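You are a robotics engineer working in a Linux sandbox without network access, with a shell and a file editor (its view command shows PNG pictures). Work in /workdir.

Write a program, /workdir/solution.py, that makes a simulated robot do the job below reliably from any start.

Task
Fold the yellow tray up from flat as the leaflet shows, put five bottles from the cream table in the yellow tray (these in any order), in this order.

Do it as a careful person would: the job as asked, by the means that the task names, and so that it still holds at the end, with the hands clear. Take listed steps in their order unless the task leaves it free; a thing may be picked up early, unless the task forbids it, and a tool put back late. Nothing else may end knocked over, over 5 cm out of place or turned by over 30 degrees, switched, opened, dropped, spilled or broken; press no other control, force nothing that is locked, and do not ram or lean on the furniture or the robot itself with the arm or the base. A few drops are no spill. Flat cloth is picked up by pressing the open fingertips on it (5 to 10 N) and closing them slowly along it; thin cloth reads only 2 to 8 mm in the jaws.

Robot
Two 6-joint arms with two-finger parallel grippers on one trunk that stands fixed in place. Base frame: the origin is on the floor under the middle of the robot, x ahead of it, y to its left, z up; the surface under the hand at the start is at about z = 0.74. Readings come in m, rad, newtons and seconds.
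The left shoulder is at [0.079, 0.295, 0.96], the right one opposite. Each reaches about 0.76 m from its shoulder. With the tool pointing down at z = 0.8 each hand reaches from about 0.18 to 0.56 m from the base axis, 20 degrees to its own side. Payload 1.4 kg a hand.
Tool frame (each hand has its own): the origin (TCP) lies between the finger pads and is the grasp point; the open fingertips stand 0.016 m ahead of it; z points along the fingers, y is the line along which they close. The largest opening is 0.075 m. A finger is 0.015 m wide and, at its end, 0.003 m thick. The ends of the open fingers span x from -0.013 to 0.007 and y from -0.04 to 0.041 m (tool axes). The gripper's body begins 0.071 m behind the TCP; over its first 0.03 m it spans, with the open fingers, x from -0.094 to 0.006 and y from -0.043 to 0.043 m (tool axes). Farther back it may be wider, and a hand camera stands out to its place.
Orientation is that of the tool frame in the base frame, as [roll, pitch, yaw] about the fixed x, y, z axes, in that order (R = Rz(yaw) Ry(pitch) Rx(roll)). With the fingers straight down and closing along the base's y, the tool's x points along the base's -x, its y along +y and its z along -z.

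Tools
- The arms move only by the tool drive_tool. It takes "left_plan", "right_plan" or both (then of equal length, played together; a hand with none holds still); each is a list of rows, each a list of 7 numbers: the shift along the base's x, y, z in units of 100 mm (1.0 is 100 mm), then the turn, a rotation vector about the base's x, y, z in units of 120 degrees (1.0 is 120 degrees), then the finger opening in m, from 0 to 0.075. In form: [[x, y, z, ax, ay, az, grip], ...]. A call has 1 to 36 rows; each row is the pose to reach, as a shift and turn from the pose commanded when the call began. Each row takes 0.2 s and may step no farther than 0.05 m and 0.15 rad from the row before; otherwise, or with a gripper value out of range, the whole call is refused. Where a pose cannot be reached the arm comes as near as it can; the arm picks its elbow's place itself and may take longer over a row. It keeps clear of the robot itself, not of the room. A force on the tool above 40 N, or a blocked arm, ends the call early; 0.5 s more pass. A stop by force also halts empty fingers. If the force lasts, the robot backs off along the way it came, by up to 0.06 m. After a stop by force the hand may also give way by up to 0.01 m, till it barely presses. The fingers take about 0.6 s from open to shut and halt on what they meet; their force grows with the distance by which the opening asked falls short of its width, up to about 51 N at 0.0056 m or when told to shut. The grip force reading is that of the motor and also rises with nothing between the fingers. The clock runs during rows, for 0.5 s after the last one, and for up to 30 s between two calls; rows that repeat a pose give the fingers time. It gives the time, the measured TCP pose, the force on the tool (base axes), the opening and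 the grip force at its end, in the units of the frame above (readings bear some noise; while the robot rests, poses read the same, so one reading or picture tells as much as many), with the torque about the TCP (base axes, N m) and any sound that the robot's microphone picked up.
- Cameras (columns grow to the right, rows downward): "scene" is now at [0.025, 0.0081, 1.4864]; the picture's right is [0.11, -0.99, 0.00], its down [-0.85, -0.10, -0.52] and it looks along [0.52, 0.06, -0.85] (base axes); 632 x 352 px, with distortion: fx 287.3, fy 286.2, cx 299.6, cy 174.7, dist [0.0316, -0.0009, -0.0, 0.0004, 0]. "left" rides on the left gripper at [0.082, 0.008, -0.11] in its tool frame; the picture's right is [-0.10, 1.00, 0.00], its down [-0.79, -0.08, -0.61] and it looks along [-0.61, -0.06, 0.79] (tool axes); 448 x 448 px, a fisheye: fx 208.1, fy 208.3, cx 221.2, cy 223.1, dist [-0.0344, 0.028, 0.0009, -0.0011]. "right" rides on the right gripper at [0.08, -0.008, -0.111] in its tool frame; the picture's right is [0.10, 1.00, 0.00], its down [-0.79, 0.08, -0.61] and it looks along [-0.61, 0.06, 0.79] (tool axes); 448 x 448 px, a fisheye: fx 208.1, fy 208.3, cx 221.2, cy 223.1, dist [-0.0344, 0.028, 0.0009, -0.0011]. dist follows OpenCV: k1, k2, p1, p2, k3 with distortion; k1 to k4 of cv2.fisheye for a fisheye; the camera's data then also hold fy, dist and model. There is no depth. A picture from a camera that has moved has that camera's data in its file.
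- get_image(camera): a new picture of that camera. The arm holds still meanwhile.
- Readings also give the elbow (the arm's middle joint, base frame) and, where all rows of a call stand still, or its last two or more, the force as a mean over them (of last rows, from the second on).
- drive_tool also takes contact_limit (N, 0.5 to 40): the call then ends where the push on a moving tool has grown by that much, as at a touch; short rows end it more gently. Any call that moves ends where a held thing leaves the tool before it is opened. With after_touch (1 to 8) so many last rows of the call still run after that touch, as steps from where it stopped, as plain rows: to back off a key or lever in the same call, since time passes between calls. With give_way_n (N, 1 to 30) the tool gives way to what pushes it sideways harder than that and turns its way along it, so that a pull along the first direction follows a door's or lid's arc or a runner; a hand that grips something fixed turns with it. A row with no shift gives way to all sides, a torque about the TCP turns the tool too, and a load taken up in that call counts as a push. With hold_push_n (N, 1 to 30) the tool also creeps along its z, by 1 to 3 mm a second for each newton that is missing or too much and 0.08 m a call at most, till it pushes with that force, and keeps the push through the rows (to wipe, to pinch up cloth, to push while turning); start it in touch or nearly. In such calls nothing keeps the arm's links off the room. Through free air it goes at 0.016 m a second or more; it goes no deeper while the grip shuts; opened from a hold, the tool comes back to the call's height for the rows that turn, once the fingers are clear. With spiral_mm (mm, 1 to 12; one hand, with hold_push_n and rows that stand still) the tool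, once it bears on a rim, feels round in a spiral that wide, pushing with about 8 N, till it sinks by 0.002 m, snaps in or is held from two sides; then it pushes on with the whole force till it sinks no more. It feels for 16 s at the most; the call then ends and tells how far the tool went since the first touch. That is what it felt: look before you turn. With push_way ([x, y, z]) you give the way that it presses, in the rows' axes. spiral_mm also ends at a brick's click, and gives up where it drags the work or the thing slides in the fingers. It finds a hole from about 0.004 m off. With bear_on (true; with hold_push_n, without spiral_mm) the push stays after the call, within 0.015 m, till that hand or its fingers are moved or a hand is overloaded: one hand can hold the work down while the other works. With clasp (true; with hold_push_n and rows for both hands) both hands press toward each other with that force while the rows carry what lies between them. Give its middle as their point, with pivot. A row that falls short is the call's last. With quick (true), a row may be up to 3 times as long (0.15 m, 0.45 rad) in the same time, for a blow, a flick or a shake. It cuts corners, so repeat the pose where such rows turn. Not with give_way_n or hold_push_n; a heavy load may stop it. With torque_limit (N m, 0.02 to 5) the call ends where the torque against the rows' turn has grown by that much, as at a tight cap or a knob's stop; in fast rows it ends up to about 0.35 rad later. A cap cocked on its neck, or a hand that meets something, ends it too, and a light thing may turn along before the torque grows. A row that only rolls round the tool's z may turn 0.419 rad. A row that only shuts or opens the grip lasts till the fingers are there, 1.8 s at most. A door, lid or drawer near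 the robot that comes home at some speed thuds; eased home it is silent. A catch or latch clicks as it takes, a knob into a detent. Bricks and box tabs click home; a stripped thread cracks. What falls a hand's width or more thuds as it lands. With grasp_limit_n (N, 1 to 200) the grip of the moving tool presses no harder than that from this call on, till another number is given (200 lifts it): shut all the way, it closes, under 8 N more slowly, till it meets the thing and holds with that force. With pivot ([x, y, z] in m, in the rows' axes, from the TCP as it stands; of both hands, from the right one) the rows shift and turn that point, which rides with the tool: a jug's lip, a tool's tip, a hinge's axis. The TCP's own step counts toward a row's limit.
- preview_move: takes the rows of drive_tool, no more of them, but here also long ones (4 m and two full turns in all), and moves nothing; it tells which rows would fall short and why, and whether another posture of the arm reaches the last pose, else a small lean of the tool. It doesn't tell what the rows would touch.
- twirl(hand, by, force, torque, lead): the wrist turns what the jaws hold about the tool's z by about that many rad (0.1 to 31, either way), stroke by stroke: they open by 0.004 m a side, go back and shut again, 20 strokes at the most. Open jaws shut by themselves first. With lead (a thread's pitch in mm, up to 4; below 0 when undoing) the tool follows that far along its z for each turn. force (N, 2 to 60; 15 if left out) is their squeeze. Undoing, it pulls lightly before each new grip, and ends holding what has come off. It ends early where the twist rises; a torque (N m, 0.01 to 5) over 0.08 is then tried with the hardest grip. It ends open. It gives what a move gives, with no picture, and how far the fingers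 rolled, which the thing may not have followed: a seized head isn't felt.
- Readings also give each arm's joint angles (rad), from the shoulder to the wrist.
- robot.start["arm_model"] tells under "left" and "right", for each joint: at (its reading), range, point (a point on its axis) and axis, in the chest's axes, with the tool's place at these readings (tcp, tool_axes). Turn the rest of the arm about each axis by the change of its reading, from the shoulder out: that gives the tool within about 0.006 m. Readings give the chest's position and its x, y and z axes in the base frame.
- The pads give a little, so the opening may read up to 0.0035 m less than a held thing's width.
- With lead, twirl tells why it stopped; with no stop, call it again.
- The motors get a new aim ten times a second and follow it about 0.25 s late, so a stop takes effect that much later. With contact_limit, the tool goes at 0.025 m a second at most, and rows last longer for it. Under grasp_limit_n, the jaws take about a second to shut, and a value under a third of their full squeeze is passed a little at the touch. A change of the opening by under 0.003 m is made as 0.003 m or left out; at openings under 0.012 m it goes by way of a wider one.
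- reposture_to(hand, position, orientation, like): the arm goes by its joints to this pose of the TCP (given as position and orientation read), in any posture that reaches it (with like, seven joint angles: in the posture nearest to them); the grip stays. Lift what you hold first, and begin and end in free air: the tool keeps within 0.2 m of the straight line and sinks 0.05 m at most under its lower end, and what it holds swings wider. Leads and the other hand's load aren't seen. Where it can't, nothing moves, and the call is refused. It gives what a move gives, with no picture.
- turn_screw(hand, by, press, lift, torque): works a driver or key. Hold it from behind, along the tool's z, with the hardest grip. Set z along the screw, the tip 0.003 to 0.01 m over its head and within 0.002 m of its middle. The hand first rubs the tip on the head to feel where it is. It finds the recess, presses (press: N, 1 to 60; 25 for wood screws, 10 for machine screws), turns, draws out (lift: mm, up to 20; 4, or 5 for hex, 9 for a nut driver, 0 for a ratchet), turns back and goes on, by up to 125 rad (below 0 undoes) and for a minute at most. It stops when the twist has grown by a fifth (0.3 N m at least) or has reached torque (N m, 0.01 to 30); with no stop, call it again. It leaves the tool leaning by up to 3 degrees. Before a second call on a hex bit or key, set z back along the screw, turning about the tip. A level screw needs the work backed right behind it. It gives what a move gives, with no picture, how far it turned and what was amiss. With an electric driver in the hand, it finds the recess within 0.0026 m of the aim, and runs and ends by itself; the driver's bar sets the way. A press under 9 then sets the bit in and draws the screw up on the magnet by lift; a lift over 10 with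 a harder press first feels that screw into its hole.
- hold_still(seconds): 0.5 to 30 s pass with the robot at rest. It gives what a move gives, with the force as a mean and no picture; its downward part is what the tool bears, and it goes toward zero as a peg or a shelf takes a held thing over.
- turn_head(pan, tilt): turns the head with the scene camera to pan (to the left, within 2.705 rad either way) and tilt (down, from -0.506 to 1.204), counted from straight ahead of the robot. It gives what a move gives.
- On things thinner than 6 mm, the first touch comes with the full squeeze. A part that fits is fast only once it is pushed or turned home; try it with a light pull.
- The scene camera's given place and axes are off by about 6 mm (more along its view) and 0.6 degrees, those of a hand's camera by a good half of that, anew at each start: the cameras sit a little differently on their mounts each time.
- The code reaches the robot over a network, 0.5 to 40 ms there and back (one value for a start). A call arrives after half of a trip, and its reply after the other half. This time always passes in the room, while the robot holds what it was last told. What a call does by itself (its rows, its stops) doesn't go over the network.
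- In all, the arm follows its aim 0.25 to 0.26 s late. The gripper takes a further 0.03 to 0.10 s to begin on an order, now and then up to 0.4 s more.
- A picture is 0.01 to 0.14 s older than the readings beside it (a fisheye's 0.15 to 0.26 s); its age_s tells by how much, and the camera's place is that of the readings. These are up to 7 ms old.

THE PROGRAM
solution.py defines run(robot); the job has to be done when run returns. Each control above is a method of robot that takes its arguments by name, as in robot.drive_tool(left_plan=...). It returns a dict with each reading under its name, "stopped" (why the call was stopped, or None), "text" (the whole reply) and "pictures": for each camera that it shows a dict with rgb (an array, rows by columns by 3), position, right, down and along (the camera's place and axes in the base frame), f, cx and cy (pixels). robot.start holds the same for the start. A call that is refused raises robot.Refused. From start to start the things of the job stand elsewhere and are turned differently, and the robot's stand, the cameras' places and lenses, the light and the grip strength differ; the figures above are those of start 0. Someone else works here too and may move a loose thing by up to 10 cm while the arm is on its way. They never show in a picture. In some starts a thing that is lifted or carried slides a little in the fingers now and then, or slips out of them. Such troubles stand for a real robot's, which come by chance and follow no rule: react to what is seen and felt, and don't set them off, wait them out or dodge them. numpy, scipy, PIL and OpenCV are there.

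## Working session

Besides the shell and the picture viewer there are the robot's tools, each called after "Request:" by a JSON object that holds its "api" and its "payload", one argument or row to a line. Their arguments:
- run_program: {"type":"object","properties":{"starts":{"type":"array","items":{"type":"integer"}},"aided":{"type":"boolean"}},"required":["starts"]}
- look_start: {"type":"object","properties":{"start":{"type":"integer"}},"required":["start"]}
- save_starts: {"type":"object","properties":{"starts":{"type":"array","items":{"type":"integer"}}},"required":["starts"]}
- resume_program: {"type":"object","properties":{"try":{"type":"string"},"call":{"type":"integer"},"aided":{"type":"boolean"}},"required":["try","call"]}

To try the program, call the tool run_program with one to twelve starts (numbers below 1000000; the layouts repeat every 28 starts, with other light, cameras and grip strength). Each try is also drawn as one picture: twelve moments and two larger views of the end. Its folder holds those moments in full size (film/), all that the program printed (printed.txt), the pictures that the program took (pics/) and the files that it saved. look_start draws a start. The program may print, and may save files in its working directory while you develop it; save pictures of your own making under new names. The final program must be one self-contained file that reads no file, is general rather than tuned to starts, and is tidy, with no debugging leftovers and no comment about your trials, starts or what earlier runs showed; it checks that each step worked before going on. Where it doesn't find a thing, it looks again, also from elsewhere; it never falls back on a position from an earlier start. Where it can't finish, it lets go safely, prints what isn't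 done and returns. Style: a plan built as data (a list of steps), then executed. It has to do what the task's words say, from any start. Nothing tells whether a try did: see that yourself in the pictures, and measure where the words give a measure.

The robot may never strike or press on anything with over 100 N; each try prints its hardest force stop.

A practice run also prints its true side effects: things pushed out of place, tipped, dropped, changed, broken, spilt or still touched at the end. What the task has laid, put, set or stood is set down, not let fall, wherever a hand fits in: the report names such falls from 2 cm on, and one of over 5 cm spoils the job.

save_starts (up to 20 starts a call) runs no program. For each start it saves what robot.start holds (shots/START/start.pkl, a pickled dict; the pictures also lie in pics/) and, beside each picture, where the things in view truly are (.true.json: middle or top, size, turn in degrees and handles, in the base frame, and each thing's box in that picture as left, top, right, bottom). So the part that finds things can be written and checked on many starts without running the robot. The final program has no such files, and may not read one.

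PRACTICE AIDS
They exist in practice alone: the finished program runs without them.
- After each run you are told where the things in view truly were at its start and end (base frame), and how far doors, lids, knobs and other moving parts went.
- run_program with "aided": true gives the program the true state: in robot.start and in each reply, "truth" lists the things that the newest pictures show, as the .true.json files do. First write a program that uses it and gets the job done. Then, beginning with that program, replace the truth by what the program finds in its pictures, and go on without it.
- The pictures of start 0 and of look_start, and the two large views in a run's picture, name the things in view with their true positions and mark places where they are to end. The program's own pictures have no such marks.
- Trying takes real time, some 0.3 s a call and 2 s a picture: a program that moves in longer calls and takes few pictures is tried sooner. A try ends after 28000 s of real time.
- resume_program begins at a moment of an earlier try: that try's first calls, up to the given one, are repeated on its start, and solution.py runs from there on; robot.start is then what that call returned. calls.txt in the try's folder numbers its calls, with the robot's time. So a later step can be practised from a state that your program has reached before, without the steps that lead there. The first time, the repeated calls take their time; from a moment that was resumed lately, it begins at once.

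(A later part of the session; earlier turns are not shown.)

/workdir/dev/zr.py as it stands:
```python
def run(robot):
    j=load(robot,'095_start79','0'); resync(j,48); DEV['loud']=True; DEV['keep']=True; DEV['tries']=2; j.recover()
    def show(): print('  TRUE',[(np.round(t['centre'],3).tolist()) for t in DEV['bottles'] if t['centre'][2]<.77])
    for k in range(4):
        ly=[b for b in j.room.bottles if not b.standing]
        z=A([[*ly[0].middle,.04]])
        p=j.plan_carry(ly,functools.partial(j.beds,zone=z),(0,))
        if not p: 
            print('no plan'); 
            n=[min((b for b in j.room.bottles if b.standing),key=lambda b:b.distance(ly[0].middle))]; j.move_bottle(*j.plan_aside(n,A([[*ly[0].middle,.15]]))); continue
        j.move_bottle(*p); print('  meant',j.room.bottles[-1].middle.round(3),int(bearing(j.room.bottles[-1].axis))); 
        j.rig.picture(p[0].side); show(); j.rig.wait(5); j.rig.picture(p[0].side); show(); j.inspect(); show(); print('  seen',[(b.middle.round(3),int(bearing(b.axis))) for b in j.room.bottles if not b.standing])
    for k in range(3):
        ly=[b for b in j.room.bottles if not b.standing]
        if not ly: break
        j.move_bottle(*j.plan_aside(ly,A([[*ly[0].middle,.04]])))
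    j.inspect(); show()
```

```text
truly, at the start (base frame, m): yellow tray middle [0.445, 0.022, 0.741], turned 73.0 degrees; bottle middle [0.482, 0.411, 0.778], turned 124.0 degrees; yellow tray inside top [0.441, 0.023, 0.743], turned 73.0 degrees; bottle middle [0.339, 0.297, 0.778], turned -64.0 degrees; bottle middle [0.403, -0.212, 0.778], turned -179.0 degrees; bottle middle [0.594, -0.218, 0.778], turned -86.0 degrees; bottle middle [0.414, 0.366, 0.778], turned 17.0 degrees; yellow tray left back ear middle [0.317, -0.087, 0.741], turned to 0.0 degrees (shut 90.0, open 0.0); yellow tray right back ear middle [0.397, 0.183, 0.742], turned to 0.0 degrees (shut 90.0, open 0.0); yellow tray left outer wall middle [0.406, -0.11, 0.741], turned to -0.0 degrees (shut 90.0, open 0.0); yellow tray left wall top middle [0.398, -0.136, 0.741], turned to 0.0 degrees (shut 90.0, open 0.0); yellow tray left inner wall middle [0.39, -0.162, 0.741], turned to 0.0 degrees (shut 90.0, open 0.0); yellow tray back wall middle [0.356, 0.048, 0.741], turned to 0.0 degrees (shut 90.0, open 0.0); yellow tray right wall top middle [0.492, 0.18, 0.742], turned to 0.0 degrees (shut 90.0, open 0.0); yellow tray right outer wall middle [0.484, 0.154, 0.742], turned to 0.0 degrees (shut 90.0, open 0.0); yellow tray right inner wall middle [0.5, 0.206, 0.742], turned to 0.0 degrees (shut 90.0, open 0.0)
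truly, at the end (base frame, m): yellow tray middle [0.432, 0.026, 0.741], turned 87.0 degrees; bottle middle [0.433, 0.025, 0.781], turned 171.0 degrees; yellow tray inside top [0.428, 0.027, 0.743], turned 87.0 degrees; bottle middle [0.407, 0.091, 0.781], turned -50.0 degrees; bottle middle [0.401, -0.036, 0.781], turned 9.0 degrees; bottle middle [0.461, 0.09, 0.781], turned 124.0 degrees; bottle middle [0.451, -0.045, 0.781], turned -71.0 degrees; deer card middle [0.353, -0.402, 0.824], turned -90.0 degrees; yellow tray right wall top middle [0.438, 0.137, 0.789], turned to 90.6 degrees (shut 90.0, open 0.0); yellow tray left wall top middle [0.425, -0.084, 0.789], turned to 90.8 degrees (shut 90.0, open 0.0); fish card middle [0.415, -0.48, 0.824], turned -90.0 degrees; yellow tray right outer wall middle [0.438, 0.14, 0.766], turned to 89.4 degrees (shut 90.0, open 0.0); yellow tray right inner wall middle [0.438, 0.133, 0.766], turned to 88.5 degrees (shut 90.0, open 0.0); yellow tray left outer wall middle [0.425, -0.087, 0.766], turned to 89.4 degrees (shut 90.0, open 0.0); yellow tray left inner wall middle [0.425, -0.08, 0.766], turned to 88.3 degrees (shut 90.0, open 0.0); yellow tray back wall middle [0.363, 0.03, 0.766], turned to 90.6 degrees (shut 90.0, open 0.0)
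truly, parts that move: yellow tray left back ear turns from 90 (shut) to 0 (open) degrees: 0 at the start, 0 to 132.3 on the way, 89.6 at the end; yellow tray right back ear turns from 90 (shut) to 0 (open) degrees: 0 at the start, 0 to 132.6 on the way, 89.6 at the end; yellow tray left outer wall turns from 90 (shut) to 0 (open) degrees: -0 at the start, -0 to 90.6 on the way, 89.4 at the end; yellow tray left wall top turns from 90 (shut) to 0 (open) degrees: 0 at the start, -0.1 to 99.9 on the way, 90.8 at the end; yellow tray left inner wall turns from 90 (shut) to 0 (open) degrees: 0 at the start, 0 to 109.7 on the way, 88.3 at the end; yellow tray back wall turns from 90 (shut) to 0 (open) degrees: 0 at the start, 0 to 92.1 on the way, 90.6 at the end; yellow tray right wall top turns from 90 (shut) to 0 (open) degrees: 0 at the start, 0 to 99.6 on the way, 90.6 at the end; yellow tray right outer wall turns from 90 (shut) to 0 (open) degrees: 0 at the start, 0 to 90.6 on the way, 89.4 at the end

start 152: the program ran to its end; ended at 898 s after 362 calls; force stops 0; side effects: none; picture: runs/100_start152/film.png
truly, at the start (base frame, m): yellow tray middle [0.44, 0.169, 0.741], turned -78.0 degrees; bottle middle [0.318, 0.4, 0.778], turned -117.0 degrees; yellow tray inside top [0.444, 0.169, 0.743], turned -78.0 degrees; bottle middle [0.398, -0.184, 0.778], turned 169.0 degrees; bottle middle [0.512, 0.443, 0.778], turned 76.0 degrees; bottle middle [0.531, -0.14, 0.778], turned -120.0 degrees; bottle middle [0.424, 0.447, 0.778], turned 9.0 degrees; deer card middle [0.303, -0.352, 0.824], turned -90.0 degrees; fish card middle [0.365, -0.43, 0.824], turned -90.0 degrees; car card middle [0.421, -0.508, 0.824], turned -90.0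 degrees; yellow tray left inner wall middle [0.402, 0.356, 0.741], turned to 0.0 degrees (shut 90.0, open 0.0); yellow tray left wall top middle [0.407, 0.33, 0.741], turned to 0.0 degrees (shut 90.0, open 0.0); yellow tray left front ear middle [0.322, 0.288, 0.741], turned to 0.0 degrees (shut 90.0, open 0.0); yellow tray left outer wall middle [0.413, 0.303, 0.741], turned to 0.0 degrees (shut 90.0, open 0.0); yellow tray left back ear middle [0.502, 0.325, 0.741], turned to 0.0 degrees (shut 90.0, open 0.0); yellow tray front wall middle [0.349, 0.15, 0.741], turned to 0.0 degrees (shut 90.0, open 0.0)
truly, at the end (base frame, m): yellow tray middle [0.397, 0.109, 0.741], turned -96.0 degrees; bottle middle [0.377, 0.169, 0.781], turned -140.0 degrees; yellow tray inside top [0.401, 0.108, 0.743], turned -96.0 degrees; bottle middle [0.364, 0.047, 0.781], turned 150.0 degrees; bottle middle [0.396, 0.109, 0.781], turned 6.0 degrees; bottle middle [0.432, 0.169, 0.781], turned 93.0 degrees; bottle middle [0.422, 0.036, 0.781], turned -159.0 degrees; deer card middle [0.303, -0.352, 0.824], turned -90.0 degrees; yellow tray left wall top middle [0.409, 0.218, 0.79], turned to 90.4 degrees (shut 90.0, open 0.0); fish card middle [0.365, -0.43, 0.824], turned -90.0 degrees; yellow tray left outer wall middle [0.409, 0.222, 0.766], turned to 89.4 degrees (shut 90.0, open 0.0); yellow tray left inner wall middle [0.409, 0.215, 0.766], turned to 88.7 degrees (shut 90.0, open 0.0); yellow tray front wall middle [0.329, 0.116, 0.766], turned to 90.6 degrees (shut 90.0, open 0.0); car card middle [0.421, -0.508, 0.824], turned -90.0 degrees; yellow tray back wall middle [0.466, 0.101, 0.766], turned to 89.4 degrees (shut 90.0, open 0.0); yellow tray right wall top middle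 [0.385, -0.001, 0.79], turned to 90.2 degrees (shut 90.0, open 0.0)
truly, parts that move: yellow tray left inner wall turns from 90 (shut) to 0 (open) degrees: 0 at the start, 0 to 109.1 on the way, 88.7 at the end; yellow tray left wall top turns from 90 (shut) to 0 (open) degrees: 0 at the start, 0 to 99.6 on the way, 90.4 at the end; yellow tray left front ear turns from 90 (shut) to 0 (open) degrees: 0 at the start, 0 to 135.3 on the way, 89.6 at the end; yellow tray left outer wall turns from 90 (shut) to 0 (open) degrees: 0 at the start, 0 to 90.6 on the way, 89.4 at the end; yellow tray left back ear turns from 90 (shut) to 0 (open) degrees: 0 at the start, -2.7 to 139.5 on the way, 89.6 at the end; yellow tray front wall turns from 90 (shut) to 0 (open) degrees: 0 at the start, 0 to 91.9 on the way, 90.6 at the end; yellow tray back wall turns from 90 (shut) to 0 (open) degrees: 0 at the start, 0 to 139.6 on the way, 89.4 at the end; yellow tray right front ear turns from 90 (shut) to 0 (open) degrees: 0 at the start, 0 to 131 on the way, 89.6 at the end

start 154: the program ran to its end; ended at 924 s after 362 calls; force stops 0; side effects: none; picture: runs/100_start154/film.png
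truly, at the start (base frame, m): yellow tray middle [0.538, 0.076, 0.741], turned -79.0 degrees; bottle middle [0.5, 0.323, 0.778], turned -56.0 degrees; yellow tray inside top [0.542, 0.077, 0.743], turned -79.0 degrees; bottle middle [0.539, -0.209, 0.778], turned 159.0 degrees; bottle middle [0.662, 0.394, 0.778], turned 59.0 degrees; bottle middle [0.578, 0.401, 0.778], turned -15.0 degrees; yellow tray front wall middle [0.447, 0.058, 0.741], turned to 0.0 degrees (shut 90.0, open 0.0); yellow tray right front ear middle [0.476, -0.08, 0.741], turned to 0.0 degrees (shut 90.0, open 0.0); yellow tray left front ear middle [0.42, 0.196, 0.741], turned to 0.0 degrees (shut 90.0, open 0.0); yellow tray left wall top middle [0.505, 0.238, 0.741], turned to 0.0 degrees (shut 90.0, open 0.0); yellow tray left inner wall middle [0.5, 0.264, 0.741], turned to 0.0 degrees (shut 90.0, open 0.0); yellow tray left outer wall middle [0.511, 0.211, 0.741], turned to 0.0 degrees (shut 90.0, open 0.0); yellow tray right outer wall middle [0.565, -0.059, 0.741], turned to 0.0 degrees (shut 90.0, open 0.0); yellow tray right wall top middle [0.57, -0.086, 0.741], turned to 0.0 degrees (shut 90.0, open 0.0); yellow tray right inner wall middle [0.576, -0.112, 0.741], turned to 0.0 degrees (shut 90.0, open 0.0); deer card middle [0.453, -0.402, 0.824], turned -90.0 degrees
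truly, at the end (base frame, m): yellow tray middle [0.486, 0.034, 0.741], turned -95.0 degrees; bottle middle [0.463, 0.098, 0.781], turned -50.0 degrees; yellow tray inside top [0.49, 0.034, 0.743], turned -95.0 degrees; bottle middle [0.505, -0.034, 0.781], turned -32.0 degrees; bottle middle [0.453, -0.028, 0.781], turned 149.0 degrees; bottle middle [0.518, 0.097, 0.781], turned -91.0 degrees; bottle middle [0.484, 0.036, 0.781], turned 45.0 degrees; deer card middle [0.453, -0.402, 0.824], turned -90.0 degrees; yellow tray left wall top middle [0.496, 0.144, 0.789], turned to 91.0 degrees (shut 90.0, open 0.0); yellow tray left outer wall middle [0.496, 0.147, 0.766], turned to 89.4 degrees (shut 90.0, open 0.0); yellow tray left inner wall middle [0.495, 0.14, 0.766], turned to 88.1 degrees (shut 90.0, open 0.0); yellow tray right wall top middle [0.476, -0.076, 0.789], turned to 90.7 degrees (shut 90.0, open 0.0); yellow tray front wall middle [0.418, 0.04, 0.766], turned to 90.6 degrees (shut 90.0, open 0.0); yellow tray right outer wall middle [0.476, -0.079, 0.766], turned to 89.4 degrees (shut 90.0, open 0.0); yellow tray right inner wall middle [0.477, -0.072, 0.766], turned to 88.4 degrees (shut 90.0, open 0.0); fish card middle [0.515, -0.48, 0.824], turned -90.0 degrees
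truly, parts that move: yellow tray front wall turns from 90 (shut) to 0 (open) degrees: 0 at the start, 0 to 91.6 on the way, 90.6 at the end; yellow tray right front ear turns from 90 (shut) to 0 (open) degrees: 0 at the start, 0 to 132.5 on the way, 89.6 at the end; yellow tray left front ear turns from 90 (shut) to 0 (open) degrees: 0 at the start, 0 to 131.8 on the way, 89.6 at the end; yellow tray left wall top turns from 90 (shut) to 0 (open) degrees: 0 at the start, 0 to 99.2 on the way, 91 at the end; yellow tray left inner wall turns from 90 (shut) to 0 (open) degrees: 0 at the start, 0 to 111.7 on the way, 88.1 at the end; yellow tray left outer wall turns from 90 (shut) to 0 (open) degrees: 0 at the start, -0.1 to 90.8 on the way, 89.4 at the end; yellow tray right outer wall turns from 90 (shut) to 0 (open) degrees: 0 at the start, 0 to 90.6 on the way, 89.4 at the end; yellow tray right wall top turns from 90 (shut) to 0 (open) degrees: 0 at the start, 0 to 99.9 on the way, 90.7 at the end
```

```bash
cd /workdir; for d in runs/100_*; do echo "== $d $(grep PAN $d/out.txt)"; grep -E "TROUBLE|GAVE|Error|note:|FAIL" $d/out.txt | grep -v "click, click\|blank was not found" | sed 's/ | .*//' | cut -c1-170; done; grep -v "^   go" runs/100_start163/out.txt | cut -c1-170 | grep -E "ROOM|bottles|carry|place|TROUBLE|##"; ls -d runs/*start23 runs/*start51 runs/*start79
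```

```text
== runs/100_start145 PAN 2
== runs/100_start147 PAN 2
== runs/100_start148 PAN 2
== runs/100_start149 PAN 0
   note: 232 ['stopped in row 2 (left hand): the held thing left the tool; the commanded pose is now the measured one']
   note: 279 ['stopped in row 2 (right hand): the held thing left the tool; the commanded pose is now the measured one']
   note: 283 ['stopped in row 1 (right hand): the held thing left the tool; the commanded pose is now the measured one']
== runs/100_start150 PAN 1
   note: 327 ['stopped in row 5 (left hand): the held thing left the tool; the commanded pose is now the measured one']
!! TROUBLE 16 call 327 the left arm was stopped: stopped in row 5 (left hand): the held thing left the tool; the commanded pose is now the measured one
== runs/100_start151 PAN 0
== runs/100_start152 PAN 0
== runs/100_start154 PAN 1
   note: 319 ['stopped in row 6 (left hand): the held thing left the tool; the commanded pose is now the measured one']
!! TROUBLE 16 call 319 the left arm was stopped: stopped in row 6 (left hand): the held thing left the tool; the commanded pose is now the measured one
== runs/100_start163 PAN 1
   note: 305 ['stopped in row 2 (left hand): the held thing left the tool; the commanded pose is now the measured one']
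!! TROUBLE 18 call 412 no way was found to move a bottle
!! TROUBLE 18 call 416 no way was found to move a bottle
!! TROUBLE 18 call 419 no way was found to move a bottle
!! TROUBLE 18 call 422 no way was found to move a bottle
GAVE UP
== runs/100_start164 PAN 2
!! TROUBLE 1 call 66 the ear is not between the fingers
== runs/100_start166 PAN 2
== runs/100_start167 PAN 2
## 0 survey the table t=2.3
!! TROUBLE 0 call 2 the blank was not found |  | 
## 0 survey the table t=5.1
  bottles [[0.49, -0.1], [0.47, 0.46], [0.65, 0.47], [0.55, 0.49], [0.69, 0.02]]
ROOM 0.3487895676446262 0.5757159418065865 -0.20828405819341422 (array([ 0.7528, -0.1406,  0.    ]), array([0.9108, 0.2948, 1.02  ])) [0.5628 0.2437 0.74  ] -27.057175585
  bottles [[0.49, -0.09], [0.47, 0.46], [0.65, 0.47], [0.55, 0.49], [0.69, 0.02]]
  bottles [[0.49, -0.09], [0.47, 0.46], [0.65, 0.47], [0.55, 0.49], [0.69, 0.02]]
ROOM [0.5649 0.246  0.74  ] -27.103729251732165
## 1 crease the near wall t=95.1
  place (0.56 0.25 -27) -> (0.45 0.17 18) margin 1
  place (0.45 0.17 18) -> (0.45 0.17 18) margin 8
  place (0.45 0.17 18) -> (0.45 0.17 -18) margin 8
 > 45 left carry {'hold': [42.743, 15.0, 0.0, 0.068], 'goal': ([-0.165, 0.012, 0.0], 'S', 0.025), 'heading': 0.0} m8 [0.471 0.463] 
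 > 52 left carry {'hold': [42.437, 30.0, 0.0, 0.068], 'goal': ([-0.064, -0.273, 0.0], 'S', 0.075), 'heading': 0.0} m8 [0.548 0.491] 
 > 59 left carry {'hold': [37.003, 50.0, 0.0, 0.068], 'goal': ([0.099, -0.415, 0.0], 'S', 0.1), 'heading': 0.0} m8 [0.654 0.469] 
  bottles [[0.49, -0.09], [0.42, 0.33], [0.46, -0.17], [0.38, 0.03], [0.69, 0.02]]
## 2 crease the far wall t=374.9
  place (0.56 0.24 -27) -> (0.45 0.13 18) margin 2
 > 126 left carry {'hold': [25.023, 15.0, 0.0, 0.068], 'goal': ([-0.218, 0.168, 0.0], 'S', 0.025), 'heading': 0.0} m8 [0.425 0.328] 
 > 133 left carry {'hold': [-18.834, 50.0, 0.0, 0.068], 'goal': ([0.025, -0.449, 0.0], 'S', 0.025), 'heading': 0.0} m8 [0.382 0.035] 
 > 141 right carry {'hold': [45.957, 15.0, 0.0, 0.068], 'goal': ([0.132, -0.351, 0.0], 'S', 0.025), 'heading': 0.0} m8 [ 0.494 -0.095] 
  bottles [[0.44, 0.49], [0.38, -0.17], [0.46, -0.17], [0.53, -0.13], [0.69, 0.02]]
  place (0.46 0.13 17) -> (0.46 0.13 17) margin 7
## 3 stand the far wall up t=579.2
## 4 turn in the far left ear t=631.9
  place (0.45 0.13 18) -> (0.45 0.13 18) margin 8
## 5 turn in the near left ear t=645.7
## 6 turn in the far right ear t=660.0
  bottles [[0.44, 0.49], [0.38, -0.17], [0.46, -0.17], [0.53, -0.13], [0.69, 0.02]]
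  place (0.47 0.14 19) -> (0.45 0.17 -18) margin 7
## 7 turn in the near right ear t=718.2
## 8 lift the right flap t=733.6
## 9 lift the left flap t=754.3
  bottles [[0.44, 0.49], [0.38, -0.17], [0.46, -0.17], [0.53, -0.13], [0.69, 0.02]]
  place (0.46 0.17 -20) -> (0.47 0.17 -6) margin 7
## 10 roll the left end in and latch it t=818.9
## 11 press the left end level t=857.5
  bottles [[0.46, -0.17], [0.44, 0.48], [0.38, -0.17], [0.53, -0.13], [0.69, 0.02]]
## 12 roll the right end in and latch it t=889.3
  place (0.47 0.16 -6) -> (0.47 0.16 -6) margin 8
## 13 press the right end level t=960.4
  bottles [[0.38, -0.17], [0.45, 0.49], [0.53, -0.13], [0.46, -0.17], [0.69, 0.02]]
## 14 put bottle 1 in the tray t=990.1
 > 376 left carry {'hold': [13.388, 0.0, 0.0, 0.068], 'goal': ([-0.027, 0.064, 0.003], 'S', 0.075), 'heading': 0.0} m7 [0.446 0.489] 
## 15 put bottle 2 in the tray t=1018.7
 > 385 left carry {'hold': [-56.181, 42.0, 0.0, 0.068], 'goal': ([-0.027, -0.064, 0.003], 'S', 0.075), 'heading': -20} m8 [ 0.384 -0.168] 
## 16 put bottle 3 in the tray t=1042.7
 > 394 right carry {'hold': [30.556, 42.0, 0.0, 0.068], 'goal': ([0.027, -0.064, 0.003], 'S', 0.075), 'heading': 0.0} m2 [ 0.532 -0.129] 
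## 17 put bottle 4 in the tray t=1067.8
 > 403 left carry {'hold': [-62.42, 42.0, 0.0, 0.068], 'goal': ([0.027, 0.064, 0.003], 'S', 0.1), 'heading': 0.0} m2 [ 0.461 -0.166] 
## 18 put bottle 5 in the tray t=1098.1
!! TROUBLE 18 call 412 no way was found to move a bottle | w+=90 e++=90 e+-=90 w-=90 e-+=90 e--=90 o+=90 t+=90 i+=90 o-=90 t-=90 i-=90 | w+=89 w-=91 e++=90 e-+=90 o+=89 t
  bottles [[0.69, 0.02], [0.44, 0.23], [0.49, 0.1]]
## 18 put bottle 5 in the tray t=1103.1
!! TROUBLE 18 call 416 no way was found to move a bottle | w+=90 e++=90 e+-=90 w-=90 e-+=90 e--=90 o+=90 t+=90 i+=90 o-=90 t-=90 i-=90 | w+=89 w-=91 e++=90 e-+=90 o+=89 t
  bottles [[0.69, 0.02], [0.44, 0.23], [0.49, 0.1]]
## 18 put bottle 5 in the tray t=1103.1
!! TROUBLE 18 call 419 no way was found to move a bottle | w+=90 e++=90 e+-=90 w-=90 e-+=90 e--=90 o+=90 t+=90 i+=90 o-=90 t-=90 i-=90 | w+=89 w-=91 e++=90 e-+=90 o+=89 t
  bottles [[0.7, 0.02], [0.44, 0.23], [0.49, 0.1]]
## 18 put bottle 5 in the tray t=1103.1
!! TROUBLE 18 call 422 no way was found to move a bottle | w+=90 e++=90 e+-=90 w-=90 e-+=90 e--=90 o+=90 t+=90 i+=90 o-=90 t-=90 i-=90 | w+=89 w-=91 e++=90 e-+=90 o+=89 t
runs/084_start23
runs/089_start23
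runs/092_start23
runs/093_start23
runs/094_start51
runs/095_start79
runs/096_start79
runs/097_start79
```

```bash
cd /workdir && ls && wc -l src/*.py && cat dev/q52.py && cat mk3.sh res.sh && ls runs/100_start163 | head -50
```

```text
__pycache__
ctx.sh
dev
dryall.sh
mk.sh
mk2.sh
mk3.sh
old
out.sh
outs.sh
pics
res.sh
runs
shots
solution.py
src
src_081
src_091
src_094
src_095
src_098
src_099
start0
sum.sh
tmp
    78 src/a_math.py
    94 src/b_kin.py
    98 src/c_cam.py
   189 src/d_rig.py
   147 src/e_tray.py
   180 src/f_sight.py
   173 src/g_room.py
   373 src/h_moves.py
   235 src/i_job.py
   552 src/j_steps.py
    40 src/k_plan.py
  2159 total
exec(open('/workdir/dev/u.py').read())
j,d=loadobj('/workdir/runs/098_start121/ck_17.pkl')
work,b=j.plan_loading(j.room.bottles)
print(work.setting)
arm=j.arms[work.side]; print(np.round(arm.chain.range.T,2))
for n,ways in work.phases(j.tray).items():
    for w in j.tray.place(ways):
        q,room=arm.chain.ik(w.tcp,w.R); s=arm.chain.spheres(q,w.grip)
        print(n,w.p.round(3),q.round(2),round(float(room),2),mm(j.room.gaps(s).min()),np.argmin(j.room.gaps(s)),mm((s[:,2]-BULK).min()-TABLE),mm((j.tray.distances(s).min(-1)-BULK).min()))
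#!/bin/bash
cd /workdir; cat src/*.py dev/h.py dev/spy.py "$@" dev/tail.py > solution.py; cat src/*.py dev/h.py > tmp/L.py; python3 -m py_compile solution.py
#!/bin/bash
# res.sh RUN CK [LAST] : build a resume program
cd /workdir; cat > dev/zr.py <<F
def run(robot):
    j=load(robot,'$1','$2'); DEV['loud']=${LOUD:-True}; DEV["tries"]=${TRIES:-2}; steps(j,$2+1,${3:-99})
F
./mk3.sh dev/zr.py; grep "CHECKPOINT $2 " runs/$1/out.txt
calls.txt
ck_0.pkl
ck_1.pkl
ck_10.pkl
ck_11.pkl
ck_12.pkl
ck_13.pkl
ck_14.pkl
ck_15.pkl
ck_16.pkl
ck_17.pkl
ck_2.pkl
ck_3.pkl
ck_4.pkl
ck_5.pkl
ck_6.pkl
ck_7.pkl
ck_8.pkl
ck_9.pkl
film
film.png
out.txt
pics
printed.txt
solution.py
x_039.pkl
x_042.pkl
x_045.pkl
x_072.pkl
x_075.pkl
x_077.pkl
x_079.pkl
x_081.pkl
x_083.pkl
x_086.pkl
x_088.pkl
x_094.pkl
x_097.pkl
x_103.pkl
x_106.pkl
x_112.pkl
x_114.pkl
x_120.pkl
x_126.pkl
x_152.pkl
x_158.pkl
x_161.pkl
x_166.pkl
x_168.pkl
x_173.pkl
```

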